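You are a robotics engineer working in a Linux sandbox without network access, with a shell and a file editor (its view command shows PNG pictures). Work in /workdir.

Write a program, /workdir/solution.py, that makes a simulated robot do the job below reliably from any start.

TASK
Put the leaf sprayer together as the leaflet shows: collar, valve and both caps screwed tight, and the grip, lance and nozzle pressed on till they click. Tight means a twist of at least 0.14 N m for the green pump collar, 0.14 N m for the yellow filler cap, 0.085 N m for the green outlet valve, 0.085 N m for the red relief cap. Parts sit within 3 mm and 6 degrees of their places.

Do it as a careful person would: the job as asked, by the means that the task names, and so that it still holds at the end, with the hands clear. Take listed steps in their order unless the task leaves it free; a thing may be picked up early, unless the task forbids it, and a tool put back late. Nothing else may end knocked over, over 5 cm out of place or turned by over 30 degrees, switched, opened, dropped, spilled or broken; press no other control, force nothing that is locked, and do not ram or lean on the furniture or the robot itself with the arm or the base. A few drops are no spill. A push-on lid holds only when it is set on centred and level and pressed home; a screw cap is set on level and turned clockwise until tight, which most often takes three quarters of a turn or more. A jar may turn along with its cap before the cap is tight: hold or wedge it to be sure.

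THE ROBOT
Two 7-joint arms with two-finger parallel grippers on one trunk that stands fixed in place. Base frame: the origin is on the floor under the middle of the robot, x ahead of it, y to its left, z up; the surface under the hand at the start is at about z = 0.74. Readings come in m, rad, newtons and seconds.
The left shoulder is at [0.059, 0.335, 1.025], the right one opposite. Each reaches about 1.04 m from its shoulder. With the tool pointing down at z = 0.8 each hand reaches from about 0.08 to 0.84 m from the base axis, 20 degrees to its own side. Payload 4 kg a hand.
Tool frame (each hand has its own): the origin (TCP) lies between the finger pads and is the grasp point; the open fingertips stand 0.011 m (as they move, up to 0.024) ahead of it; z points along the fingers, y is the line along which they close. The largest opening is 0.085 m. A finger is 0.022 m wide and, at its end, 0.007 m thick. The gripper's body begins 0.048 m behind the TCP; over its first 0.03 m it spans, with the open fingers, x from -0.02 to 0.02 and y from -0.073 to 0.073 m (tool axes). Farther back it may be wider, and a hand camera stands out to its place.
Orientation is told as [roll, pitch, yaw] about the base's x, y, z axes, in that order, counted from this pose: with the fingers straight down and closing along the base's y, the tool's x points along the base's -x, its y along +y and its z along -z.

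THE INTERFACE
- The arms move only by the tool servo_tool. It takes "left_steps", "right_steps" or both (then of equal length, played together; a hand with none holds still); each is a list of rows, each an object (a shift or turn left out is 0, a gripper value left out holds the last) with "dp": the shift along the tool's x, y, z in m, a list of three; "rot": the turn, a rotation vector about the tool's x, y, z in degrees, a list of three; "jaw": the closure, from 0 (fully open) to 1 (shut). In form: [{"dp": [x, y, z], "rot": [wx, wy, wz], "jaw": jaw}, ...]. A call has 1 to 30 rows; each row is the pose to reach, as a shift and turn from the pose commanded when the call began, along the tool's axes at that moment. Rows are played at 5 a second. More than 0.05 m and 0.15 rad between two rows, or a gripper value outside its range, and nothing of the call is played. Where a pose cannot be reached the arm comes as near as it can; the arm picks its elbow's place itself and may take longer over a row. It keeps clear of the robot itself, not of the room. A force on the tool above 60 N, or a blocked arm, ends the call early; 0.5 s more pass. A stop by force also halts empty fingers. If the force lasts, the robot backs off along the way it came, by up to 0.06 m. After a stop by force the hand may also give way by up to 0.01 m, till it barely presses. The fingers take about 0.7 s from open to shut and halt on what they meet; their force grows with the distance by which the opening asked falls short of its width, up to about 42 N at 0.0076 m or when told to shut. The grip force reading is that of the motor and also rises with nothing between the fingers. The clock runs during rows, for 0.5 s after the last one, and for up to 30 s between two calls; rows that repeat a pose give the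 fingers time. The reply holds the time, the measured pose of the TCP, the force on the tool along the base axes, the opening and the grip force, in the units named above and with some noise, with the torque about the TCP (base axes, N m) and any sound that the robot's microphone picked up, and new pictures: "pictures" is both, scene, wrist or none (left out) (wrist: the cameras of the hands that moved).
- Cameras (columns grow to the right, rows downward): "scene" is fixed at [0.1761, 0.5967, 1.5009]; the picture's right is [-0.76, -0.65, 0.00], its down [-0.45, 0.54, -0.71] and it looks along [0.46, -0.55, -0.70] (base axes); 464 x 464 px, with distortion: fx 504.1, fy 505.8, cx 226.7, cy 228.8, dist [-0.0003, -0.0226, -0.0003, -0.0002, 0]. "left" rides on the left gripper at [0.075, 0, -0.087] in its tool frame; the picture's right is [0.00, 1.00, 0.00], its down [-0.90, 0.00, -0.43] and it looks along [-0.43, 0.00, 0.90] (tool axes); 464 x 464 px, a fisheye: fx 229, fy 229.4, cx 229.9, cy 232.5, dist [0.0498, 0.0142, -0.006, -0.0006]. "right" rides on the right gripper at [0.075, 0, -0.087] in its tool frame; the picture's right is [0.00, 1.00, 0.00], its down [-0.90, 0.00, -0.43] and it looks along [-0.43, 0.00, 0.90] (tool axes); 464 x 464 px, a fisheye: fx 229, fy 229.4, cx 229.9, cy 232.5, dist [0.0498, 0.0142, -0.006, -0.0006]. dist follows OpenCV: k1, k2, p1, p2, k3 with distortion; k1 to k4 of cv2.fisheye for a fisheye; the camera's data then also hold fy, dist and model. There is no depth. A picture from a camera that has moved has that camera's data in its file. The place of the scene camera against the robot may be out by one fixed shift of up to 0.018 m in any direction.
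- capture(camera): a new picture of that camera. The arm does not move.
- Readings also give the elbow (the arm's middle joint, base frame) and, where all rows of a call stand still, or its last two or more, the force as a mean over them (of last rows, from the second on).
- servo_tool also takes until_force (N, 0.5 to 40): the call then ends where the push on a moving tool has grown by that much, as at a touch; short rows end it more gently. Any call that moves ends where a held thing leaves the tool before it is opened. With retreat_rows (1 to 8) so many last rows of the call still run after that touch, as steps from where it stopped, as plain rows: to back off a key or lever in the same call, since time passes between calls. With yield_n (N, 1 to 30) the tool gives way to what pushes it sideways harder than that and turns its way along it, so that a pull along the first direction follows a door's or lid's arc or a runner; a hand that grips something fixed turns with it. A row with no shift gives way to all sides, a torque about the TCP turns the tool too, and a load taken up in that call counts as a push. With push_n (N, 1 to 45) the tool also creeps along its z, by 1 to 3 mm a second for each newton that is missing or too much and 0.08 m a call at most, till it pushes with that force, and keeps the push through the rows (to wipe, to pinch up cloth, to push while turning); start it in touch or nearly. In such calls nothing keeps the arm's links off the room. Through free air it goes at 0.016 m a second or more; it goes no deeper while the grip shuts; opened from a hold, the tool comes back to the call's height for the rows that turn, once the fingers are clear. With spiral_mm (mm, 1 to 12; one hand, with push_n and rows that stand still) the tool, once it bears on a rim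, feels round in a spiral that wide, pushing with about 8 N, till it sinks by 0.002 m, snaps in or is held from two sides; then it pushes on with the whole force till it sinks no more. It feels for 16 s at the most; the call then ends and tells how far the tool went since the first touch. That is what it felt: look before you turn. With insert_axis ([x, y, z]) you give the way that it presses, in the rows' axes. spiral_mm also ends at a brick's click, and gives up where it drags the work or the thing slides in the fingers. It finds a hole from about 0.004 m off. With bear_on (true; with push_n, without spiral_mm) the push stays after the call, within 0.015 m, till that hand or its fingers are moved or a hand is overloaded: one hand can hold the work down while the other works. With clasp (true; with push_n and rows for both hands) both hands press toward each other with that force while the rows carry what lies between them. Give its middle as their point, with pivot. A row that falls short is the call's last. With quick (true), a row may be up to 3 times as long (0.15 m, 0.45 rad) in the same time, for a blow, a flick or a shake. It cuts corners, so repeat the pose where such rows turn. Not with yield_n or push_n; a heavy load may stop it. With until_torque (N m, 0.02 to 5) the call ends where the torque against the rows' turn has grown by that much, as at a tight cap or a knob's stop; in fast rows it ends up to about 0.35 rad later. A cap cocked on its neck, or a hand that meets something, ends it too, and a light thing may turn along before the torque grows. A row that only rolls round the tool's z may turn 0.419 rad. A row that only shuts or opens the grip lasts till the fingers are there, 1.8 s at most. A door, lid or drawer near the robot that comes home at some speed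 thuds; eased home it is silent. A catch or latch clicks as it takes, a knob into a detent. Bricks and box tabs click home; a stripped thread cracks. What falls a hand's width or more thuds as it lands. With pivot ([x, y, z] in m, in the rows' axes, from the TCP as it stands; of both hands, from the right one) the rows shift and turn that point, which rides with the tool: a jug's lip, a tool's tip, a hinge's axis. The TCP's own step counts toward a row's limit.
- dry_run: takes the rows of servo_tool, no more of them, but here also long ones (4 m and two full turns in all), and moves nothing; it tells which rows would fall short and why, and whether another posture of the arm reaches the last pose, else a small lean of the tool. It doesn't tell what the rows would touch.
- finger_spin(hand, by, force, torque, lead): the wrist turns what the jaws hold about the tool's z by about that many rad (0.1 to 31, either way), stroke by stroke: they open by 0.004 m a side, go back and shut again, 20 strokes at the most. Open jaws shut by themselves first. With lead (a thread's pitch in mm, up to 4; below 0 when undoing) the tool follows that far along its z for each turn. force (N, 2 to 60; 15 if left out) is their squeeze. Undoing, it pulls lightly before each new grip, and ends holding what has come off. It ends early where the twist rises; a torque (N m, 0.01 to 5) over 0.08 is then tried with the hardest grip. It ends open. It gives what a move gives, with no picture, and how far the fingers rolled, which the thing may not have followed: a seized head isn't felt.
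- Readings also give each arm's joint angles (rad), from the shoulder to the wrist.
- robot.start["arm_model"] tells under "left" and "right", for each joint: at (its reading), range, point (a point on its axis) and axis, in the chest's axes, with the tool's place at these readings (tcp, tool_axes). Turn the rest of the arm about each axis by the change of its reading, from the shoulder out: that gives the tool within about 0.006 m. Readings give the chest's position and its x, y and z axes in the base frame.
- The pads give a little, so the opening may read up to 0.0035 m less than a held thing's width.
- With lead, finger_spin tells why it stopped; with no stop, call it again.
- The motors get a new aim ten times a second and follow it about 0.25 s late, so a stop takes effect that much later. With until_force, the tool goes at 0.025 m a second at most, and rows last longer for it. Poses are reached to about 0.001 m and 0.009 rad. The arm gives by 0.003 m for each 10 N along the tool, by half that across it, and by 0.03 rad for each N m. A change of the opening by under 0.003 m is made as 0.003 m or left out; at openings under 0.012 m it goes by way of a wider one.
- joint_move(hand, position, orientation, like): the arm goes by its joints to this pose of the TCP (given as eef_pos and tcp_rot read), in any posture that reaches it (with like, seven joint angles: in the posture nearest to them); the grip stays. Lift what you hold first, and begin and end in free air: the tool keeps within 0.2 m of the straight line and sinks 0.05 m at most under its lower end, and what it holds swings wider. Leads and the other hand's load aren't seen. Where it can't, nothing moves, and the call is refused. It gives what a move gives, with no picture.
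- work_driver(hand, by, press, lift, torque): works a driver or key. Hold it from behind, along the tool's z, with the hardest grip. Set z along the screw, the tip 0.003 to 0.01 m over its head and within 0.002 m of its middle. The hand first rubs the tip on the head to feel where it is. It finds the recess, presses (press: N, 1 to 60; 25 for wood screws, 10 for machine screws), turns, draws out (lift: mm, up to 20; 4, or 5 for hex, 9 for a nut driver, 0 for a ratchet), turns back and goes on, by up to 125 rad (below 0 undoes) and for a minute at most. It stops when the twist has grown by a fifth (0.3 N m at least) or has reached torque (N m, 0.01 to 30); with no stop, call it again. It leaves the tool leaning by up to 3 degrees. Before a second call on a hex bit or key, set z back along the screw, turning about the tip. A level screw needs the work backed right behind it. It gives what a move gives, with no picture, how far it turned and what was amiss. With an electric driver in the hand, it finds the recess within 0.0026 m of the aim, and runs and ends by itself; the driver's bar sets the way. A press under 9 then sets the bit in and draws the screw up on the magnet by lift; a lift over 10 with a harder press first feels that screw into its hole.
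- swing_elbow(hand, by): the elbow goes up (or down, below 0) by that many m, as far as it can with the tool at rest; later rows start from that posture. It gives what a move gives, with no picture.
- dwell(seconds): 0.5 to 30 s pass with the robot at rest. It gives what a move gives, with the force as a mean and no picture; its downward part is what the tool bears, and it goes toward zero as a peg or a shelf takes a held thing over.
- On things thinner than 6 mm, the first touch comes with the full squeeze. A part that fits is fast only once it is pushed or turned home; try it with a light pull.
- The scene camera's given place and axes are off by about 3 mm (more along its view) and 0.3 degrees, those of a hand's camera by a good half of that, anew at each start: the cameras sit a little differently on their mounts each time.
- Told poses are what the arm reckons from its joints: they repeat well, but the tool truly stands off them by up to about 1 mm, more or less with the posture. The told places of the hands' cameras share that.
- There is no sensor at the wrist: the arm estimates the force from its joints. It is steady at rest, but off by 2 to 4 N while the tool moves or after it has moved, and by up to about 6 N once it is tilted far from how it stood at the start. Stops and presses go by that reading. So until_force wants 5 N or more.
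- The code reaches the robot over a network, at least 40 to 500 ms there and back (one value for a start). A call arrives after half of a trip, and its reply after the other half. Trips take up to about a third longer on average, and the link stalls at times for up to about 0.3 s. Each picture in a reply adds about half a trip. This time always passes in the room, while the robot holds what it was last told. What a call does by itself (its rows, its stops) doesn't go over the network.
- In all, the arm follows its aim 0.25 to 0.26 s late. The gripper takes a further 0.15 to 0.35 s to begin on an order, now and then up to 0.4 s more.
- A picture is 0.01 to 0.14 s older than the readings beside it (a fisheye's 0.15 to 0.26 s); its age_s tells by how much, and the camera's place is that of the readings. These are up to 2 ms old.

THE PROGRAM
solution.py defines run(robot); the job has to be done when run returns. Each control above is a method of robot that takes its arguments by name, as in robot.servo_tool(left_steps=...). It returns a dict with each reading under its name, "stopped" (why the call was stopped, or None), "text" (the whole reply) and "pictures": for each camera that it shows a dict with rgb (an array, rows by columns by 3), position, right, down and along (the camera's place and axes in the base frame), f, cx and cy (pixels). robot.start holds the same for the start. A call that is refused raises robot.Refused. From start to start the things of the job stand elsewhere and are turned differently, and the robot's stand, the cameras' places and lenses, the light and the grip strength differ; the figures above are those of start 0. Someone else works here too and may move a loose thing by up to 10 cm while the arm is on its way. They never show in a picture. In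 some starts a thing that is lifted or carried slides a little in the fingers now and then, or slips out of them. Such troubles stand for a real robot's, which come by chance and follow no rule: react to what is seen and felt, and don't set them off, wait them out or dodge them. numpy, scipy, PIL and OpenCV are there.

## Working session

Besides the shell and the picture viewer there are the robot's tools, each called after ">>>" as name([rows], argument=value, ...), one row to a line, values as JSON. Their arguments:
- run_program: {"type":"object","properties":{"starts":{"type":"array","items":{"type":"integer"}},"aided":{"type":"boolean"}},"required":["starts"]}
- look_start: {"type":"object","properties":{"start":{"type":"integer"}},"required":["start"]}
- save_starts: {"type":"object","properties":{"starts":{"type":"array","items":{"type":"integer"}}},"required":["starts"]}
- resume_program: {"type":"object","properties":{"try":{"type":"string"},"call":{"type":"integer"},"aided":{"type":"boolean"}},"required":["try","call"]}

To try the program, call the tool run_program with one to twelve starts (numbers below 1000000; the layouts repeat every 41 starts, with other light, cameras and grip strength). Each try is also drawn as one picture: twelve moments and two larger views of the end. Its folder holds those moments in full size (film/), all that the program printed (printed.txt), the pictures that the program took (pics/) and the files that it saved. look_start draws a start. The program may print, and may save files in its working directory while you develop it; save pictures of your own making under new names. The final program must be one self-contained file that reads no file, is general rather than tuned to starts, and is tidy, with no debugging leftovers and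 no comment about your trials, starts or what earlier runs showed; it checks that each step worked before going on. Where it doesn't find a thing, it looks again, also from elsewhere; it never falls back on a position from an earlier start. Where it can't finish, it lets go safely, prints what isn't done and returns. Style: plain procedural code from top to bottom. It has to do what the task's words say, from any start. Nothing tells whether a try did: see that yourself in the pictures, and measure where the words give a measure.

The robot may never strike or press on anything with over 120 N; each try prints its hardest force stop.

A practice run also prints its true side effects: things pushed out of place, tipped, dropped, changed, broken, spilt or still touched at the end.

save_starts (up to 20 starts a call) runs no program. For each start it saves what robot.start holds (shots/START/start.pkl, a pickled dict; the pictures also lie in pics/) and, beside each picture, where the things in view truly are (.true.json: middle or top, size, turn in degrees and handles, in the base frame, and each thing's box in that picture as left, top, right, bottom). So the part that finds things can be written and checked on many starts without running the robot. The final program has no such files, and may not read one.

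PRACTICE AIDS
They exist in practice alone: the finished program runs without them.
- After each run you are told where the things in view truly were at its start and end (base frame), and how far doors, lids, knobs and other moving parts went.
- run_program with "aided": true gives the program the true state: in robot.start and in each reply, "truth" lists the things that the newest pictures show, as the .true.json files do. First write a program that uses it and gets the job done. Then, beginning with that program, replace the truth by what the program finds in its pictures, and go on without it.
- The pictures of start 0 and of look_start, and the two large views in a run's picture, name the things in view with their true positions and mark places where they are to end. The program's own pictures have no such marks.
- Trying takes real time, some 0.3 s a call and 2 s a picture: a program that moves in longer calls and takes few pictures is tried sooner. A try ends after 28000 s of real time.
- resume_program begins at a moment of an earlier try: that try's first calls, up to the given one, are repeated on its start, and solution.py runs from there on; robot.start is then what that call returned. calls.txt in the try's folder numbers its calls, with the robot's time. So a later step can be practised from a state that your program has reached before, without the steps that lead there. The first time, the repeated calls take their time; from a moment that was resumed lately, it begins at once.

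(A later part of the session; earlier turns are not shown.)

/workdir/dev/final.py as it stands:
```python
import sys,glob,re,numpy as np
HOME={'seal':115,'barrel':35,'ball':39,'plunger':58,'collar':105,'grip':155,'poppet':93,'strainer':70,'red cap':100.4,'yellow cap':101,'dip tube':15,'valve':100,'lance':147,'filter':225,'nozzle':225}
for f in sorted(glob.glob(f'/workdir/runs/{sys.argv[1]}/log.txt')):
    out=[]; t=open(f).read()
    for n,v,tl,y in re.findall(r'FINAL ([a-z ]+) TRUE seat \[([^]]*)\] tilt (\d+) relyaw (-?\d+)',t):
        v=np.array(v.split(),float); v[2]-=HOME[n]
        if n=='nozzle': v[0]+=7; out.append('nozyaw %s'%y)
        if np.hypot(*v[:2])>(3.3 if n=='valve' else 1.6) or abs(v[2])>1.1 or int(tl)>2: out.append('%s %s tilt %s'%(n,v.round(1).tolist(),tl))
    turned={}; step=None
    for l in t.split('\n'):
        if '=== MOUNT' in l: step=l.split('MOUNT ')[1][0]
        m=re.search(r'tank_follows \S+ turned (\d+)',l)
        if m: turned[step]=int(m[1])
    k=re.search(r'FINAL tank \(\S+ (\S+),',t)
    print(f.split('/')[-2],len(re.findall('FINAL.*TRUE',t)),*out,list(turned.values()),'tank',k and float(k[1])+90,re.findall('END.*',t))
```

>>> run_program(starts=[79,84,76,86,95,90,100,87,88,89], aided=true)

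```text
start 79: the program ran to its end; ended at 969 s after 565 calls; force stops 0; side effects: none; picture: runs/031_start79/film.png
truly, at the start (base frame, m): pump seal middle [0.551, 0.092, 0.753], turned -107.0 degrees; pump barrel middle [0.674, 0.359, 0.797], turned -159.0 degrees; valve ball middle [0.55, 0.353, 0.758], turned -52.0 degrees; pump plunger middle [0.72, 0.26, 0.803], turned -90.0 degrees; filler strainer middle [0.709, -0.271, 0.775], turned -15.0 degrees; dip tube middle [0.76, -0.35, 0.802], turned -90.0 degrees; nozzle filter middle [0.512, -0.321, 0.758], turned -54.0 degrees; relief poppet middle [0.493, 0.3, 0.754], turned -79.0 degrees; green pump collar middle [0.635, 0.25, 0.765], turned -90.0 degrees; black pump grip middle [0.792, 0.059, 0.763], turned -3.0 degrees; yellow filler cap middle [0.676, -0.378, 0.762], turned 113.0 degrees; green outlet valve middle [0.463, -0.187, 0.753], turned -38.0 degrees; brass lance middle [0.73, 0.34, 0.793], turned -90.0 degrees; orange nozzle middle [0.607, -0.236, 0.759], turned -145.0 degrees; red relief cap middle [0.593, -0.323, 0.763], turned -156.0 degrees; sprayer tank middle [0.66, -0.025, 0.81], turned -90.0 degrees
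truly, at the end (base frame, m): green pump collar middle [0.682, 0.061, 0.87], turned -143.0 degrees; black pump grip middle [0.683, 0.06, 0.918], turned 2.0 degrees; yellow filler cap middle [0.651, -0.053, 0.863], turned 147.0 degrees; green outlet valve middle [0.699, -0.004, 0.878], turned -111.0 degrees; orange nozzle middle [0.695, -0.003, 0.991], turned -106.0 degrees; red relief cap middle [0.632, 0.014, 0.863], turned -107.0 degrees; muslin middle [0.597, -0.593, 0.757], its own corners [[0.703, -0.529, 0.741], [0.662, -0.635, 0.741], [0.624, -0.735, 0.761], [0.45, -0.522, 0.741]], 38% lying open
let go over the neck: seal
Trouble: the seal has slipped
let go over the neck: dip tube
Trouble: the dip tube has slipped
let go over the neck: filter
Trouble: the filter has slipped
The sprayer is put together.

start 84: the program ran to its end; ended at 926 s after 533 calls; force stops 0; side effects: none; picture: runs/031_start84/film.png
truly, at the start (base frame, m): pump seal middle [0.443, 0.003, 0.744], turned 103.0 degrees; pump barrel middle [0.667, 0.485, 0.788], turned 115.0 degrees; valve ball middle [0.467, 0.293, 0.749], turned -147.0 degrees; pump plunger middle [0.72, 0.31, 0.803], turned -90.0 degrees; filler strainer middle [0.805, 0.005, 0.775], turned -177.0 degrees; dip tube middle [0.76, -0.3, 0.802], turned -90.0 degrees; nozzle filter middle [0.439, -0.08, 0.749], turned -57.0 degrees; relief poppet middle [0.515, 0.42, 0.763], turned 23.0 degrees; green pump collar middle [0.63, 0.279, 0.765], turned 20.0 degrees; black pump grip middle [0.668, 0.185, 0.763], turned 6.0 degrees; yellow filler cap middle [0.683, -0.337, 0.762], turned -58.0 degrees; green outlet valve middle [0.489, -0.176, 0.757], turned -148.0 degrees; brass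 lance middle [0.73, 0.39, 0.793], turned -90.0 degrees; orange nozzle middle [0.644, -0.159, 0.759], turned 155.0 degrees; red relief cap middle [0.513, -0.28, 0.763], turned -96.0 degrees; sprayer tank middle [0.66, 0.025, 0.81], turned -90.0 degrees
truly, at the end (base frame, m): green pump collar middle [0.675, 0.107, 0.87], turned -62.0 degrees; black pump grip middle [0.676, 0.107, 0.918], turned -27.0 degrees; yellow filler cap middle [0.641, -0.006, 0.863], turned -40.0 degrees; green outlet valve middle [0.691, 0.042, 0.878], turned -117.0 degrees; brass lance middle [0.693, 0.041, 0.94], turned -118.0 degrees; orange nozzle middle [0.686, 0.043, 0.991], turned -107.0 degrees; red relief cap middle [0.624, 0.061, 0.863], turned -41.0 degrees; muslin middle [0.597, -0.543, 0.757], its own corners [[0.703, -0.479, 0.741], [0.662, -0.585, 0.741], [0.624, -0.685, 0.761], [0.45, -0.472, 0.741]], 38% lying open
let go over the neck: barrel
Trouble: the barrel has slipped
let go over the neck: poppet
Trouble: the poppet has slipped
let go over the neck: filter
Trouble: the filter has slipped
The sprayer is put together.

start 76: the program ran to its end; ended at 1245 s after 572 calls; force stops 0; side effects: none; picture: runs/031_start76/film.png
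truly, at the start (base frame, m): pump seal middle [0.553, -0.062, 0.753], turned -77.0 degrees; pump barrel middle [0.778, 0.069, 0.797], turned -50.0 degrees; valve ball middle [0.538, 0.198, 0.758], turned -166.0 degrees; pump plunger middle [0.72, 0.16, 0.803], turned -90.0 degrees; filler strainer middle [0.867, -0.39, 0.762], turned -60.0 degrees; dip tube middle [0.76, -0.45, 0.802], turned -90.0 degrees; nozzle filter middle [0.514, -0.269, 0.758], turned -109.0 degrees; relief poppet middle [0.571, 0.272, 0.763], turned 134.0 degrees; green pump collar middle [0.664, 0.221, 0.765], turned -107.0 degrees; black pump grip middle [0.748, 0.321, 0.755], turned 40.0 degrees; yellow filler cap middle [0.687, -0.415, 0.762], turned 127.0 degrees; green outlet valve middle [0.56, -0.209, 0.762], turned 7.0 degrees; brass lance middle [0.73, 0.24, 0.793], turned -90.0 degrees; orange nozzle middle [0.66, -0.285, 0.759], turned 158.0 degrees; red relief cap middle [0.397, -0.299, 0.754], turned 102.0 degrees; sprayer tank middle [0.66, -0.125, 0.81], turned -90.0 degrees
truly, at the end (base frame, m): pump plunger middle [0.68, -0.051, 0.861], turned 177.0 degrees; green pump collar middle [0.68, -0.051, 0.87], turned 169.0 degrees; black pump grip middle [0.681, -0.051, 0.918], turned 3.0 degrees; yellow filler cap middle [0.636, -0.16, 0.863], turned 138.0 degrees; green outlet valve middle [0.693, -0.12, 0.878], turned 34.0 degrees; brass lance middle [0.692, -0.118, 0.94], turned -105.0 degrees; orange nozzle middle [0.685, -0.115, 0.991], turned -113.0 degrees; red relief cap middle [0.625, -0.091, 0.863], turned 173.0 degrees; muslin middle [0.596, -0.694, 0.757], its own corners [[0.703, -0.63, 0.741], [0.662, -0.735, 0.741], [0.623, -0.835, 0.761], [0.449,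 -0.622, 0.741]], 38% lying open
let go over the neck: barrel
Trouble: the barrel has slipped
let go over the neck: poppet
Trouble: the poppet has slipped
Trouble: the fingers met something on their way to the dip tube
let go over the neck: dip tube
Trouble: the dip tube has slipped
Trouble: the valve has slipped
The sprayer is put together.

start 86: the program ran to its end; ended at 1095 s after 544 calls; force stops 0; side effects: none; picture: runs/031_start86/film.png
truly, at the start (base frame, m): pump seal middle [0.465, -0.087, 0.753], turned -158.0 degrees; pump barrel middle [0.67, 0.13, 0.797], turned -90.0 degrees; valve ball middle [0.466, 0.278, 0.758], turned -168.0 degrees; pump plunger middle [0.67, 0.21, 0.803], turned -90.0 degrees; filler strainer middle [0.735, -0.301, 0.775], turned -45.0 degrees; dip tube middle [0.71, -0.4, 0.802], turned -90.0 degrees; nozzle filter middle [0.494, -0.315, 0.758], turned 61.0 degrees; relief poppet middle [0.408, 0.169, 0.754], turned -30.0 degrees; green pump collar middle [0.607, 0.323, 0.765], turned -135.0 degrees; black pump grip middle [0.62, 0.244, 0.763], turned -174.0 degrees; yellow filler cap middle [0.613, -0.304, 0.762], turned -36.0 degrees; green outlet valve middle [0.477, -0.172, 0.762], turned 10.0 degrees; brass lance middle [0.68, 0.29, 0.793], turned -90.0 degrees; orange nozzle middle [0.634, -0.484, 0.75], turned -65.0 degrees; red relief cap middle [0.507, -0.227, 0.763], turned 30.0 degrees; sprayer tank middle [0.61, -0.075, 0.81], turned -90.0 degrees
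truly, at the end (base frame, m): green pump collar middle [0.614, 0.002, 0.87], turned 154.0 degrees; black pump grip middle [0.614, 0.004, 0.918], turned 123.0 degrees; yellow filler cap middle [0.579, -0.11, 0.863], turned -34.0 degrees; green outlet valve middle [0.628, -0.063, 0.878], turned -104.0 degrees; brass lance middle [0.631, -0.064, 0.94], turned -144.0 degrees; orange nozzle middle [0.624, -0.062, 0.991], turned -107.0 degrees; red relief cap middle [0.562, -0.043, 0.863], turned 74.0 degrees; muslin middle [0.547, -0.643, 0.757], its own corners [[0.653, -0.579, 0.741], [0.612, -0.685, 0.741], [0.574, -0.785, 0.761], [0.4, -0.572, 0.741]], 38% lying open
Trouble: the poppet is not where it was
Trouble: the poppet is not where it was
let go over the neck: poppet
Trouble: the poppet has slipped
let go over the neck: strainer
Trouble: the strainer has slipped
let go over the neck: filter
Trouble: the filter has slipped
The sprayer is put together.

start 95: the program ran to its end; ended at 1437 s after 556 calls; force stops 0; side effects: none; picture: runs/031_start95/film.png
truly, at the start (base frame, m): pump seal middle [0.497, -0.085, 0.749], turned 97.0 degrees; pump barrel middle [0.775, -0.061, 0.797], turned -27.0 degrees; valve ball middle [0.466, 0.101, 0.749], turned -176.0 degrees; pump plunger middle [0.72, 0.16, 0.803], turned -90.0 degrees; filler strainer middle [0.862, -0.293, 0.763], turned 75.0 degrees; dip tube middle [0.76, -0.45, 0.802], turned -90.0 degrees; nozzle filter middle [0.567, -0.252, 0.758], turned -70.0 degrees; relief poppet middle [0.585, 0.16, 0.763], turned -75.0 degrees; green pump collar middle [0.674, 0.259, 0.765], turned -72.0 degrees; black pump grip middle [0.687, 0.089, 0.764], turned 53.0 degrees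; yellow filler cap middle [0.68, -0.293, 0.762], turned 0.0 degrees; green outlet valve middle [0.489, -0.315, 0.758], turned -50.0 degrees; brass lance middle [0.73, 0.24, 0.793], turned -90.0 degrees; orange nozzle middle [0.68, -0.485, 0.759], turned -146.0 degrees; red relief cap middle [0.459, -0.263, 0.754], turned -158.0 degrees; sprayer tank middle [0.66, -0.125, 0.81], turned -90.0 degrees
truly, at the end (base frame, m): pump plunger middle [0.66, -0.044, 0.861], turned -87.0 degrees; filler strainer middle [0.649, -0.162, 0.866], turned 151.0 degrees; dip tube middle [0.76, -0.45, 0.802], turned -90.0 degrees; nozzle filter middle [0.567, -0.252, 0.758], turned -70.0 degrees; relief poppet middle [0.618, -0.097, 0.856], turned -107.0 degrees; green pump collar middle [0.66, -0.043, 0.87], turned -54.0 degrees; black pump grip middle [0.659, -0.044, 0.918], turned 50.0 degrees; yellow filler cap middle [0.68, -0.293, 0.762], turned 0.0 degrees; green outlet valve middle [0.489, -0.315, 0.758], turned -50.0 degrees; orange nozzle middle [0.68, -0.485, 0.759], turned -146.0 degrees; red relief cap middle [0.459, -0.263, 0.754], turned -158.0 degrees; muslin middle [0.597, -0.693, 0.757], its own corners [[0.703, -0.629, 0.741], [0.662, -0.735, 0.741], [0.624, -0.835, 0.761], [0.45, -0.622, 0.741]], 38% lying open
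Trouble: the right hand was stopped on its way
Trouble: the right hand was stopped on its way
let go over the neck: plunger
Trouble: the plunger has slipped
Trouble: the collar is not where it was
Trouble: the right hand was stopped on its way
let go over the neck: strainer
Trouble: the strainer has slipped
Trouble: the strainer is not to be seen
Trouble: the strainer is not to be seen
Trouble: the strainer is not to be seen
Trouble: the strainer is not to be seen
Trouble: the strainer is not to be seen
Trouble: the strainer is not to be seen
Trouble: the strainer is not to be seen
Not done: strainer, red cap, yellow cap, dip tube, valve, lance, filter, nozzle

start 90: the program ran to its end; ended at 1079 s after 539 calls; force stops 0; side effects: none; picture: runs/031_start90/film.png
truly, at the start (base frame, m): pump seal middle [0.485, -0.036, 0.753], turned -127.0 degrees; pump barrel middle [0.692, 0.342, 0.797], turned -107.0 degrees; valve ball middle [0.473, 0.294, 0.758], turned 75.0 degrees; pump plunger middle [0.67, 0.21, 0.803], turned -90.0 degrees; filler strainer middle [0.701, -0.518, 0.762], turned -6.0 degrees; dip tube middle [0.71, -0.4, 0.802], turned -90.0 degrees; nozzle filter middle [0.44, -0.251, 0.749], turned -166.0 degrees; relief poppet middle [0.447, 0.219, 0.754], turned 18.0 degrees; green pump collar middle [0.593, 0.216, 0.765], turned -104.0 degrees; black pump grip middle [0.573, 0.106, 0.763], turned 170.0 degrees; yellow filler cap middle [0.624, -0.382, 0.762], turned 2.0 degrees; green outlet valve middle [0.494, -0.475, 0.753], turned 105.0 degrees; brass lance middle [0.68, 0.29, 0.793], turned -90.0 degrees; orange nozzle middle [0.635, -0.467, 0.754], turned -96.0 degrees; red relief cap middle [0.549, -0.269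, 0.763], turned -138.0 degrees; sprayer tank middle [0.61, -0.075, 0.81], turned -90.0 degrees
truly, at the end (base frame, m): green pump collar middle [0.624, 0.009, 0.87], turned -142.0 degrees; black pump grip middle [0.624, 0.01, 0.918], turned 165.0 degrees; yellow filler cap middle [0.59, -0.104, 0.863], turned 14.0 degrees; green outlet valve middle [0.64, -0.056, 0.878], turned -102.0 degrees; brass lance middle [0.642, -0.057, 0.94], turned -128.0 degrees; orange nozzle middle [0.635, -0.055, 0.991], turned -107.0 degrees; red relief cap middle [0.573, -0.036, 0.863], turned -148.0 degrees; muslin middle [0.547, -0.643, 0.757], its own corners [[0.653, -0.579, 0.741], [0.612, -0.685, 0.741], [0.574, -0.785, 0.761], [0.4, -0.572, 0.741]], 38% lying open
let go over the neck: barrel
Trouble: the barrel has slipped
let go over the neck: plunger
Trouble: the plunger has slipped
Trouble: the grip lies otherwise than it seemed
let go over the neck: dip tube
Trouble: the dip tube has slipped
Trouble: no free way for the left hand
The sprayer is put together.

start 100: the program ran to its end; ended at 1122 s after 563 calls; force stops 0; side effects: none; picture: runs/031_start100/film.png
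truly, at the start (base frame, m): pump seal middle [0.455, -0.008, 0.751], turned -44.0 degrees; pump barrel middle [0.741, 0.022, 0.797], turned -93.0 degrees; valve ball middle [0.439, 0.253, 0.749], turned 120.0 degrees; pump plunger middle [0.67, 0.21, 0.803], turned -90.0 degrees; filler strainer middle [0.852, -0.311, 0.766], turned 33.0 degrees; dip tube middle [0.71, -0.4, 0.802], turned -90.0 degrees; nozzle filter middle [0.421, -0.357, 0.749], turned -31.0 degrees; relief poppet middle [0.522, 0.251, 0.763], turned -68.0 degrees; green pump collar middle [0.593, 0.364, 0.763], turned 86.0 degrees; black pump grip middle [0.672, 0.347, 0.763], turned 56.0 degrees; yellow filler cap middle [0.599, -0.499, 0.754], turned -14.0 degrees; green outlet valve middle [0.488, -0.415, 0.762], turned 16.0 degrees; brass lance middle [0.68, 0.29, 0.793], turned -90.0 degrees; orange nozzle middle [0.599, -0.336, 0.759], turned -94.0 degrees; red relief cap middle [0.526, -0.288, 0.763], turned 137.0 degrees; sprayer tank middle [0.61, -0.075, 0.81], turned -90.0 degrees
truly, at the end (base frame, m): green pump collar middle [0.622, 0.009, 0.87], turned 39.0 degrees; black pump grip middle [0.623, 0.007, 0.918], turned -8.0 degrees; yellow filler cap middle [0.585, -0.103, 0.863], turned 21.0 degrees; green outlet valve middle [0.636, -0.057, 0.878], turned -120.0 degrees; brass lance middle [0.638, -0.058, 0.94], turned -124.0 degrees; orange nozzle middle [0.632, -0.056, 0.991], turned -109.0 degrees; red relief cap middle [0.57, -0.035, 0.863], turned 133.0 degrees; muslin middle [0.546, -0.644, 0.757], its own corners [[0.653, -0.58, 0.741], [0.612, -0.685, 0.741], [0.573, -0.785, 0.761], [0.399, -0.572, 0.741]], 38% lying open
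let go over the neck: seal
Trouble: the seal has slipped
let go over the neck: plunger
Trouble: the plunger has slipped
let go over the neck: poppet
Trouble: the poppet has slipped
Trouble: the filter lies otherwise than it seemed
The sprayer is put together.

start 87: the program ran to its end; ended at 1188 s after 526 calls; force stops 0; side effects: none; picture: runs/031_start87/film.png
truly, at the start (base frame, m): pump seal middle [0.558, -0.045, 0.753], turned 153.0 degrees; pump barrel middle [0.664, 0.342, 0.797], turned 82.0 degrees; valve ball middle [0.484, 0.173, 0.749], turned -86.0 degrees; pump plunger middle [0.72, 0.21, 0.803], turned -90.0 degrees; filler strainer middle [0.885, -0.192, 0.766], turned 82.0 degrees; dip tube middle [0.76, -0.4, 0.802], turned -90.0 degrees; nozzle filter middle [0.547, -0.189, 0.758], turned 139.0 degrees; relief poppet middle [0.56, 0.333, 0.763], turned 50.0 degrees; green pump collar middle [0.662, 0.154, 0.765], turned 95.0 degrees; black pump grip middle [0.783, 0.226, 0.763], turned -97.0 degrees; yellow filler cap middle [0.62, -0.407, 0.762], turned -161.0 degrees; green outlet valve middle [0.485, -0.333, 0.753], turned -2.0 degrees; brass lance middle [0.73, 0.29, 0.793], turned -90.0 degrees; orange nozzle middle [0.663, -0.252, 0.759], turned 157.0 degrees; red relief cap middle [0.523, -0.485, 0.754], turned 166.0 degrees; sprayer tank middle [0.66, -0.075, 0.81], turned -90.0 degrees
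truly, at the end (base frame, m): pump plunger middle [0.67, 0.003, 0.861], turned -135.0 degrees; green pump collar middle [0.67, 0.002, 0.87], turned -10.0 degrees; black pump grip middle [0.67, 0.004, 0.918], turned -145.0 degrees; yellow filler cap middle [0.636, -0.111, 0.863], turned -116.0 degrees; green outlet valve middle [0.685, -0.063, 0.878], turned -99.0 degrees; brass lance middle [0.688, -0.063, 0.94], turned -56.0 degrees; orange nozzle middle [0.681, -0.062, 0.991], turned -106.0 degrees; red relief cap middle [0.619, -0.043, 0.863], turned -151.0 degrees; muslin middle [0.596, -0.644, 0.757], its own corners [[0.703, -0.58, 0.741], [0.662, -0.685, 0.741], [0.623, -0.785, 0.761], [0.449, -0.572, 0.741]], 38% lying open
let go over the neck: seal
Trouble: the seal has slipped
let go over the neck: barrel
Trouble: the barrel has slipped
let go over the neck: filter
Trouble: the filter has slipped
The sprayer is put together.

start 88: the program ran to its end; ended at 1167 s after 544 calls; force stops 0; side effects: none; picture: runs/031_start88/film.png
truly, at the start (base frame, m): pump seal middle [0.468, 0.112, 0.753], turned -16.0 degrees; pump barrel middle [0.67, 0.13, 0.797], turned -90.0 degrees; valve ball middle [0.534, 0.159, 0.758], turned 82.0 degrees; pump plunger middle [0.67, 0.21, 0.803], turned -90.0 degrees; filler strainer middle [0.711, -0.316, 0.775], turned -117.0 degrees; dip tube middle [0.71, -0.4, 0.802], turned -90.0 degrees; nozzle filter middle [0.437, -0.276, 0.749], turned -152.0 degrees; relief poppet middle [0.461, 0.308, 0.763], turned 98.0 degrees; green pump collar middle [0.615, 0.305, 0.765], turned -22.0 degrees; black pump grip middle [0.584, 0.22, 0.763], turned 31.0 degrees; yellow filler cap middle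 [0.631, -0.496, 0.754], turned 108.0 degrees; green outlet valve middle [0.428, -0.404, 0.753], turned -43.0 degrees; brass lance middle [0.68, 0.29, 0.793], turned -90.0 degrees; orange nozzle middle [0.626, -0.401, 0.759], turned 78.0 degrees; red relief cap middle [0.488, -0.406, 0.763], turned -62.0 degrees; sprayer tank middle [0.61, -0.075, 0.81], turned -90.0 degrees
truly, at the end (base frame, m): green pump collar middle [0.618, -0.001, 0.87], turned -109.0 degrees; black pump grip middle [0.617, -0.002, 0.918], turned -59.0 degrees; yellow filler cap middle [0.583, -0.114, 0.863], turned 167.0 degrees; green outlet valve middle [0.633, -0.067, 0.878], turned -100.0 degrees; brass lance middle [0.635, -0.067, 0.94], turned -99.0 degrees; orange nozzle middle [0.629, -0.065, 0.991], turned -108.0 degrees; red relief cap middle [0.566, -0.046, 0.863], turned -9.0 degrees; muslin middle [0.546, -0.644, 0.757], its own corners [[0.653, -0.58, 0.741], [0.612, -0.685, 0.741], [0.573, -0.785, 0.761], [0.399, -0.572, 0.741]], 38% lying open
let go over the neck: seal
Trouble: the seal has slipped
let go over the neck: barrel
Trouble: the barrel has slipped
let go over the neck: dip tube
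Trouble: the dip tube has slipped
Trouble: the fingers met something on their way to the filter
Trouble: the nozzle lies otherwise than it seemed
Trouble: the right hand was stopped on its way
The sprayer is put together.

start 89: the program ran to its end; ended at 1149 s after 614 calls; force stops 0; side effects: none; picture: runs/031_start89/film.png
truly, at the start (base frame, m): pump seal middle [0.492, -0.034, 0.744], turned -158.0 degrees; pump barrel middle [0.691, 0.247, 0.797], turned 22.0 degrees; valve ball middle [0.471, 0.18, 0.749], turned -118.0 degrees; pump plunger middle [0.77, 0.21, 0.803], turned -90.0 degrees; filler strainer middle [0.767, -0.316, 0.775], turned -170.0 degrees; dip tube middle [0.81, -0.4, 0.802], turned -90.0 degrees; nozzle filter middle [0.511, -0.156, 0.749], turned -175.0 degrees; relief poppet middle [0.606, 0.223, 0.763], turned 43.0 degrees; green pump collar middle [0.7, 0.132, 0.765], turned 104.0 degrees; black pump grip middle [0.713, 0.404, 0.755], turned -91.0 degrees; yellow filler cap middle [0.739, -0.418, 0.762], turned -112.0 degrees; green outlet valve middle [0.586, -0.317, 0.763], turned -106.0 degrees; brass lance middle [0.78, 0.29, 0.793], turned -90.0 degrees; orange nozzle middle [0.741, -0.503, 0.75], turned -80.0 degrees; red relief cap middle [0.538, -0.234, 0.754], turned -90.0 degrees; sprayer tank middle [0.71, -0.075, 0.81], turned -90.0 degrees
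truly, at the end (base frame, m): pump plunger middle [0.736, 0.01, 0.861], turned -140.0 degrees; green pump collar middle [0.736, 0.01, 0.87], turned 49.0 degrees; black pump grip middle [0.737, 0.011, 0.918], turned -143.0 degrees; yellow filler cap middle [0.692, -0.1, 0.863], turned -133.0 degrees; green outlet valve middle [0.746, -0.055, 0.878], turned -138.0 degrees; brass lance middle [0.748, -0.057, 0.94], turned -107.0 degrees; orange nozzle middle [0.741, -0.055, 0.991], turned -112.0 degrees; red relief cap middle [0.681, -0.031, 0.863], turned -111.0 degrees; muslin middle [0.646, -0.644, 0.757], its own corners [[0.753, -0.58, 0.741], [0.712, -0.685, 0.741], [0.673, -0.785, 0.761], [0.499, -0.572, 0.741]], 38% lying open
let go over the neck: plunger
Trouble: the plunger has slipped
let go over the neck: poppet
Trouble: the poppet has slipped
Trouble: the strainer is not where it was
let go over the neck: strainer
Trouble: the strainer has slipped
The sprayer is put together.
```

```bash
cd /workdir; wc -l src/*.py; ls runs | tail -30; cat runs/031_start95/log.txt | cut -c1-220 | head -150
```

```text
   108 src/a_const.py
   222 src/b_geom.py
   108 src/c_world.py
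   299 src/d_motion.py
   226 src/e_vision.py
   244 src/f_find.py
   189 src/g_look.py
   263 src/h_plan.py
   413 src/i_steps.py
  2072 total
027_start110
027_start111
027_start112
028_start111
029_start101
029_start104
029_start72
029_start73
029_start77
029_start78
029_start81
029_start82
030_start101
030_start76
030_start79
030_start80
030_start81
030_start82
030_start83
030_start84
031_start100
031_start76
031_start79
031_start84
031_start86
031_start87
031_start88
031_start89
031_start90
031_start95
   0.0 > survey
   0.0  picture 1
   0.0  picture 2
   0.0  > park left
   4.3   #1 servo l 16  p [-178.5  661.6  251.6] sl 0 yaw -179.9 F [ 2.2 -0.8  2. ] Tz -0.18 w 85.3 q [ 0.5 -0.3  1.3  2. ]  
   7.3  #2 servo r 11  p [  9.1 -16.  169.7] sl 0 yaw 29.9 F [-0.1 -0.3  0.6] Tz 0.02 w 85.3 q [ 1.  -0.4  1.4  1.6]  
   7.3  picture 3
   7.3  track_tank True sup 0.94 at [ 659.8 -100.6  746.3] -0.1 err [-0.2 -1.1 -2.3] -0.1 cpu 0.0
  11.5  #4 servo r 14  p [-16.8  -6.3 170.6] sl 0 yaw -70.1 F [ 2.3 -0.3 -1.1] Tz -0.17 w 85.3 q [ 0.9 -0.1  1.3 -0. ]  
  11.5  picture 4
  11.5  track_tank True sup 0.91 at [ 659.6 -101.   746.2] -0.1 err [-0.4 -1.5 -2.4] -0.1 cpu 0.0
  15.7  #6 servo r 14  p [ -3.2  17.8 170.4] sl 0 yaw -170.0 F [ 0.7 -1.2  1.3] Tz -0.05 w 85.3 q [ 0.9  0.3  1.4 -1.7]  
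  15.7  picture 5
  15.7  track_tank True sup 0.89 at [ 659.4 -100.2  745.9] -0.1 err [-0.6 -0.7 -2.7] -0.1 cpu 0.0
  15.7  calibrate [-0.2  1.  -2.5] [0.3 0.  0.1] white [236.3 224.1 203.1] cpu 0.7
  18.2  #8 servo r 6  p [ 90.5 -80.6 206.7] sl 12 yaw 169.8 F [ 0.3  0.6 -1.7] Tz 0.08 w 85.3 q [ 0.9  0.4  1.3 -1.8]  
  18.2  picture 6
  21.1  #10 servo r 8  p [  29.7 -306.   205.5] sl 12 yaw 170.1 F [0.5 0.5 0.9] Tz 0.05 w 85.3 q [ 0.7  0.4  1.1 -1.4]  
  21.1  picture 7
  23.2  #12 servo r 5  p [-126.9 -311.8  210.6] sl 0 yaw 170.1 F [ 1.1 -0.7 -0.1] Tz -0.03 w 85.3 q [ 0.5  0.4  1.2 -1.4]  
  23.2  picture 8
  26.0  #14 servo r 8  p [-153.2  -71.4  209.8] sl 0 yaw -169.9 F [ 0.2 -2.2  0.1] Tz -0.18 w 85.3 q [ 0.5  0.3  1.1 -1.6]  
  26.0  picture 9
  26.0  > park right
  29.5   #16 servo r 12  p [-179.1 -460.   252. ] sl 0 yaw -160.0 F [ 0.5  0.4 -0.5] Tz -0.07 w 85.3 q [ 0.4  0.3  1.3 -0.6]  
  34.9  #17 servo l 22  p [ -0.6  21.3 169.1] sl 12 yaw 150.0 F [2.6 0.5 2.6] Tz -0.19 w 85.3 q [ 1.  -0.4  1.3  1.4]  
  34.9  picture 10
  34.9  track_tank True sup 0.94 at [660.6 -99.5 747.5] -0.3 err [ 0.6  0.  -1.1] -0.3 cpu 0.0
  39.0  #19 servo l 14  p [-26.5  12.3 165. ] sl 12 yaw -110.3 F [ 2.6 -1.  -0.6] Tz -0.07 w 85.3 q [ 0.9 -0.   1.2 -0.3]  
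  39.0  picture 11
  39.0  track_tank True sup 0.93 at [659.3 -98.1 747.5] -0.2 err [-0.7  1.4 -1.1] -0.2 cpu 0.0
  43.2  #21 servo l 14  p [-12.9 -11.  170. ] sl 12 yaw -9.5 F [ 4.2 -0.6  0.4] Tz -0.14 w 85.3 q [ 1.   0.3  1.3 -1.9]  
  43.2  picture 12
  43.2  track_tank True sup 0.93 at [658.5 -99.7 747.7] -0.3 err [-1.5 -0.2 -0.9] -0.3 cpu 0.0
  43.2  calibrate [ 0.7  0.4 -1.3] [1.  0.9 0.3] white [222.6 213.7 196.1] cpu 0.8
  46.2  #23 servo l 5  p [ 54.3 108.2 195.5] sl 24 yaw 12.2 F [2.7 0.1 0.2] Tz -0.21 w 85.3 q [ 0.8  0.3  0.9 -2. ]  
  46.2  picture 13
  48.8  #25 servo l 7  p [ 23.  317.8 205.6] sl 12 yaw -9.9 F [ 2.4 -1.5  1.3] Tz -0.15 w 85.3 q [ 0.7  0.3  1.1 -1.4]  
  48.8  picture 14
  51.3  #27 servo l 6  p [-133.3  311.9  209.4] sl 0 yaw -9.8 F [2.7 0.2 0.5] Tz -0.13 w 85.3 q [ 0.5  0.3  1.1 -1.5]  
  51.3  picture 15
  54.9  #29 servo l 8  p [-162.7   78.9  210.2] sl 0 yaw -50.1 F [4.6 0.2 2.3] Tz -0.08 w 85.3 q [ 0.7  0.1  1.3 -1.3]  
  54.9  picture 16
  54.9  search_parts missing [] cpu 68.3
  54.9 === MOUNT seal call 30
  54.9 plan_move left slant 19 lean 4 w 8+16 cpu 1.3
  54.9 OVER ['filter', 'plunger', 'strainer'] DEEP ['seal', 'dip tube', 'poppet', 'barrel']
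  54.9 > take seal
  88.0  #31 servo l 10  p [-184.    -3.4   62.9] sl 19 yaw -82.4 F [ 3.2 -1.   0.5] Tz -0.06 w 24.5 q [ 0.8  0.1  0.7 -1.3]  
  88.0  picture 17
  88.0  look_closely True sup 0.90 err [-1.   0.7 -0.6] tilt 16/15 cpu 0.6
  92.0  #33 servo l 11 {'until_force': 7} p [-168.3   -2.9   22.1] sl 19 yaw -82.7 F [2.  0.6 2.5] Tz -0.01 w 24.5 q [ 0.9  0.1  0.6 -1.3]  
  93.6  #34 servo l 1  p [-168.6   -3.1   22.4] sl 20 yaw -82.9 F [ 3.2 -0.6  2.8] Tz -0.03 w 8.2 q [ 0.9  0.2  0.5 -1.3]  
  95.1  #35 servo l 4  p [-168.5   -2.3   57.1] sl 20 yaw -82.8 F [4.7 1.1 1.4] Tz -0.33 w 8.2 q [ 0.8  0.1  0.6 -1.3]  
  95.1 > insert left seal
  98.9  #36 servo l 14  p [-13.4  46.6 164.7] sl 4 yaw -135.3 F [ 1.2 -1.3  0. ] Tz -0.08 w 8.2 q [ 1.1 -0.2  1.5  0.2]  
  98.9  picture 18
  98.9  look_in_hand sup 0.83 moved [-0.3 -0.1 -0.8] [ 0. -0.  0.] err [-0.6  0.2 -0.3] tilt 0/2 | before err [-0.4 -0.2 -1.1] tilt 0/2
  98.9  bring target z 122.7 cpu 0.4
  98.9  track_tank True sup 0.90 at [659.2 -99.5 748.7] -0.1 err [-0.8 -0.   0.1] -0.1 cpu 0.0
 102.2  #38 servo l 13 {'until_force': 7} p [-13.5  46.  146.7] sl 4 yaw -135.2 F [ 2.7 -0.1  3. ] Tz -0.05 w 8.2 q [ 1.1 -0.2  1.4  0.2]  STOP stopped in row 10 (left hand): the force on the tool changed by as much as w
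 102.2  lower z 121.1 cpu 0.0
 103.6 #39 servo l 1  p [-13.4  46.  146.7] sl 4 yaw -135.2 F [ 2.6 -0.6  2. ] Tz 0.00 w 16.0 q [ 1.1 -0.2  1.4  0.2]  
 105.2 #40 servo l 4  p [-15.3  48.5 191.8] sl 4 yaw -135.2 F [ 3.5 -0.4 -0.8] Tz -0.08 w 16.0 q [ 1.  -0.2  1.5  0.2]  
 105.2 picture 19
 105.2 > check_seat seal
 105.2  track_tank True sup 0.89 at [659.4 -99.3 748.5] 0.0 err [-0.6  0.2 -0.1] 0.0 cpu 0.0
 105.2  look_at_seat True [0.2 0.1 0.7] tilt 0.4 sup 0.86 TRUE seat [ -1.   -1.5 118.4] tilt 9 relyaw 137 cpu 0.0
 105.2 === MOUNT barrel call 41
 105.2 plan_move right slant 16 lean 16 w 42+16 cpu 0.4
 105.2 DEV DEEP barrel
 105.2 > take barrel
 105.2  > park left
 111.1   #42 servo l 19  p [-178.   659.7  252.3] sl 0 yaw 179.9 F [ 2.7 -2.3  0.9] Tz -0.27 w 16.0 q [ 0.5 -0.4  1.3  1.9]  
 115.8  #43 servo r 19  p [ 98.5  33.8 154.2] sl 16 yaw -73.2 F [ 0.2  0.3 -1. ] Tz -0.01 w 58.5 q [ 1.  -0.   1.1 -0.1]  
 115.8  picture 20
 115.8  look_closely True sup 0.65 err [ 0.2 -0.8 -0.4] tilt 0/0 cpu 0.3
 119.6  #45 servo r 12 {'until_force': 7} p [110.3  35.8 106.4] sl 16 yaw -73.3 F [ 0.5 -0.3  0.4] Tz -0.03 w 58.5 q [ 1.1 -0.   1.  -0.1]  
 121.8  #46 servo r 1  p [110.5  36.1 106.7] sl 16 yaw -73.3 F [-0.6 -0.2 -1.1] Tz -0.43 w 40.8 q [ 1.1 -0.   1.  -0.1]  
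 123.3  #47 servo r 4  p [111.4  35.8 140.7] sl 16 yaw -73.3 F [-0.2 -0.2 -1.3] Tz -0.05 w 40.8 q [ 1.  -0.   1.1 -0.1]  
 123.3 > insert right barrel
 124.9  #48 servo r 9  p [101.9  32.5 217.6] sl 16 yaw -73.3 F [ 0.   0.3 -1.1] Tz -0.09 w 0.0 q [ 1.  -0.   1.3 -0.1]  STOP stopped in row 3 (right hand): the held thing left the tool; the commanded pose is now the meas
 124.9  TROUBLE in travel the right hand was stopped on its way
 124.9  TROUBLE in bring the right hand was stopped on its way
 124.9  TROUBLE in insert the right hand was stopped on its way
 124.9 > recover barrel
 124.9  > put_away right
 126.0   #49 servo r 1  p [102.   32.5 217.7] sl 16 yaw -73.3 F [-1.2  0.1 -1. ] Tz -0.06 w 0.0 q [ 1.  -0.   1.3 -0.1]  
 127.4   #50 servo r 1  p [102.   32.5 217.7] sl 16 yaw -73.3 F [-1.3  0.  -1. ] Tz -0.07 w 8.2 q [ 1.  -0.   1.3 -0.1]  
 129.0   #51 servo r 4  p [ 90.   29.1 261.5] sl 16 yaw -73.3 F [-0.8 -0.8 -2. ] Tz 0.10 w 8.2 q [ 0.9 -0.   1.4 -0.1]  
 129.0  > relocate_tank
 130.9   #52 servo r 5  p [-18.5   0.2 224.4] sl 0 yaw -89.7 F [ 1.  -0.6 -0.1] Tz -0.17 w 8.2 q [ 0.8  0.   1.5 -0.4]  
 130.9   picture 21
 130.9   track_tank True sup 0.89 at [ 659.5 -100.5  748.4] 0.1 err [-0.5 -1.  -0.2] 0.1 cpu 0.0
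 130.9  has_dropped_in False  cpu 0.0
 130.9  > search_round barrel
 132.9   #54 servo r 4  p [ 52.   20.5 182.5] sl 12 yaw -89.8 F [-1.2 -0.9 -0.7] Tz -0.11 w 8.2 q [ 0.9  0.   1.2 -0.4]  
 132.9   picture 22
 132.9   track_tank True sup 0.88 at [ 659.8 -100.   748.6] -0.1 err [-0.2 -0.5  0. ] -0.1 cpu 0.0
 132.9   search_parts missing [] cpu 0.5
 138.7   #56 servo r 19  p [127.2 -16.9 115.5] sl 24 yaw 147.3 F [-1.3 -0.7 -0.8] Tz -0.18 w 8.2 q [ 1.   0.4  0.8 -2.1]  
 138.7   picture 23
 138.7   track_tank True sup 0.69 at [ 660.1 -100.   748.8] -0.0 err [ 0.1 -0.5  0.2] -0.0 cpu 0.1
 138.7   search_parts missing [] cpu 2.5
 138.7  > relocate_tank
 145.1   #58 servo r 12  p [ -9.4  15.6 225.2] sl 0 yaw -150.3 F [-0.4 -2.3 -0.1] Tz 0.18 w 8.2 q [ 0.9  0.3  1.6 -1.4]  
 145.1   picture 24
 145.1   track_tank True sup 0.88 at [ 659.7 -100.4  748. ] -0.0 err [-0.3 -0.9 -0.6] -0.0 cpu 0.0
 145.1  > check_seat seal
 145.1   track_tank True sup 0.88 at [ 659.7 -100.4  748. ] -0.0 err [-0.3 -0.9 -0.6] -0.0 cpu 0.0
 145.1   look_at_seat True [0.3 0.  0.2] tilt 0.6 sup 0.83 TRUE seat [ -1.   -1.5 118.4] tilt 9 relyaw 137 cpu 0.0
 145.1 === MOUNT barrel call 59
 145.1 plan_move right slant 16 lean 80 w 42+16 cpu 0.4
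 145.1 > take barrel
 148.8  #60 servo r 10  p [164.1 -78.2  74.7] sl 16 yaw -168.9 F [ 0.4  0.3 -0.9] Tz -0.09 w 58.5 q [ 1.2  0.2  1.1 -1.4]  
 148.8  picture 25
 148.8  look_closely True sup 0.46 err [ 0.2 -0.9  1.1] tilt 86/86 cpu 0.5
 152.6  #62 servo r 10 {'until_force': 7} p [174.9 -71.6  31.2] sl 16 yaw -169.4 F [-0.9 -1.  -1.4] Tz -0.07 w 58.5 q [ 1.3  0.2  1.1 -1.4]  
 154.7  #63 servo r 1  p [174.8 -71.7  31.1] sl 16 yaw -169.4 F [-0.4 -1.  -0.9] Tz -0.06 w 42.2 q [ 1.3  0.2  1.1 -1.4]  
 156.2  #64 servo r 4  p [174.4 -71.6  66.1] sl 16 yaw -169.4 F [-0.1 -0.9 -1.7] Tz -0.14 w 42.2 q [ 1.2  0.2  1.2 -1.4]  
 156.2 > insert right barrel
 158.0  #65 servo r 20  p [152.5 -74.8 176.8] sl 16 yaw -169.5 F [ 0.  -0.3 -2. ] Tz -0.14 w 0.0 q [ 1.1  0.2  1.3 -1.5]  STOP stopped in row 4 (right hand): the held thing left the tool; the commanded pose is now the me
 158.0  TROUBLE in travel the right hand was stopped on its way
 158.0  TROUBLE in bring the right hand was stopped on its way
 158.0  TROUBLE in insert the right hand was stopped on its way
 158.0 > recover barrel
 158.0  > put_away right
 159.0   #66 servo r 1  p [152.6 -74.8 176.5] sl 16 yaw -169.6 F [ 0.1 -0.3 -1.9] Tz -0.19 w 0.0 q [ 1.1  0.2  1.3 -1.5]  
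 160.4   #67 servo r 1  p [152.6 -74.9 176.5] sl 16 yaw -169.6 F [ 0.1 -0.2 -1.9] Tz -0.21 w 8.2 q [ 1.1  0.2  1.3 -1.5]  
 161.9   #68 servo r 4  p [141.6 -81.9 220. ] sl 16 yaw -169.6 F [-0.4  0.9 -1.2] Tz -0.10 w 8.2 q [ 1.   0.2  1.4 -1.5]  
 161.9  > relocate_tank
 164.2   #69 servo r 7  p [ -9.2  16.1 225. ] sl 0 yaw -149.9 F [ 0.8 -1.9 -0.1] Tz -0.16 w 8.2 q [ 0.9  0.2  1.5 -1.4]  
 164.2   picture 26
 164.2   track_tank True sup 0.88 at [ 659.9 -100.3  748.3] -0.1 err [-0.1 -0.8 -0.3] -0.1 cpu 0.0
 164.2  has_dropped_in False  cpu 0.0
 164.2  > search_round barrel
 166.8   #71 servo r 7  p [ 94.1 -26.8 183.2] sl 12 yaw -109.3 F [ 0.1 -1.   0.1] Tz 0.15 w 8.2 q [ 1.   0.1  1.3 -0.6]  
 166.8   picture 27
 166.8   track_tank True sup 0.72 at [660.3 -99.9 748.4] -0.9 err [ 0.3 -0.4 -0.2] -0.9 cpu 0.0
 166.8   search_parts missing [] cpu 0.3
 172.1   #73 servo r 17  p [169.5 -29.3 114.8] sl 24 yaw 147.4 F [-1.2  1.6 -1. ] Tz -0.06 w 8.2 q [ 1.1  0.4  0.9 -2.2]  
 172.1   picture 28
 172.1   track_tank True sup 0.54 at [660.3 -99.9 748.9] -0.9 err [ 0.3 -0.4  0.3] -0.9 cpu 0.1
 172.1   search_parts missing ['barrel'] cpu 3.4
 181.7   #75 servo r 24  p [ 98.8 -43.1 180.6] sl 12 yaw -53.9 F [ 1.3  0.4 -0.5] Tz 0.07 w 8.2 q [ 1.  -0.1  1.3  0.3]  
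 182.9   #76 servo r 2  p [ 97.5 -42.9 182.1] sl 12 yaw -50.6 F [ 0.1 -0.4 -1.1] Tz 0.05 w 8.2 q [ 1.  -0.1  1.3  0.4]  
 182.9   picture 29
 182.9   track_tank True sup 0.80 at [ 660.1 -100.6  748.8] 0.2 err [ 0.1 -1.1  0.2] 0.2 cpu 0.0
 182.9   search_parts missing ['barrel'] cpu 3.9
 191.2   #78 servo r 16  p [  60.3 -100.5  184.3] sl 12 yaw -149.6 F [ 0.4  0.  -0.2] Tz -0.20 w 8.2 q [ 0.8  0.2  1.1 -1.1]  
```

```bash
cd /workdir; export OMP_NUM_THREADS=1 OPENBLAS_NUM_THREADS=1; python dev/final.py '031_*' 2>&1 | cut -c1-250 | tail -60
```

```text
031_start100 15 ball [-0.3, 1.6, 0.0] tilt 4 grip [1.6, -1.0, -0.1] tilt 1 nozyaw -1 [726, 736, 727, 743] tank -18.0 ['END real 2711 cpu 241']
031_start76 15 ball [-2.0, -1.2, 0.0] tilt 12 nozyaw -1 [723, 726, 727, 737] tank -22.0 ['END real 2928 cpu 199']
031_start79 15 ball [-0.9, 1.1, 0.0] tilt 8 nozyaw -1 [724, 727, 728, 733] tank -15.0 ['END real 2637 cpu 174']
031_start84 15 ball [-1.4, -0.3, 0.0] tilt 5 nozyaw 0 [724, 732, 724, 735] tank -17.0 ['END real 2464 cpu 172']
031_start86 15 ball [0.1, -1.9, 0.0] tilt 66 nozyaw 0 [727, 739, 727, 728] tank -17.0 ['END real 2613 cpu 190']
031_start87 15 ball [-0.1, -0.9, 0.0] tilt 12 nozyaw 1 [734, 728, 724, 726] tank -17.0 ['END real 2956 cpu 172']
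031_start88 14 ball [-0.7, 1.0, 0.0] tilt 3 nozyaw -1 [723, 731, 728, 724] tank -17.0 ['END real 2750 cpu 211']
031_start89 15 ball [-2.0, -1.2, 0.0] tilt 9 grip [0.1, 1.7, -0.1] tilt 1 valve [-2.9, 1.9, -0.1] tilt 0 nozyaw 0 [728, 736, 730, 719] tank -22.0 ['END real 2726 cpu 221']
031_start90 15 nozyaw 0 [729, 729, 724, 728] tank -17.0 ['END real 2599 cpu 209']
031_start95 7 grip [-1.6, -1.2, -0.1] tilt 1 [726] tank -6.0 ['END real 2577 cpu 408']
```

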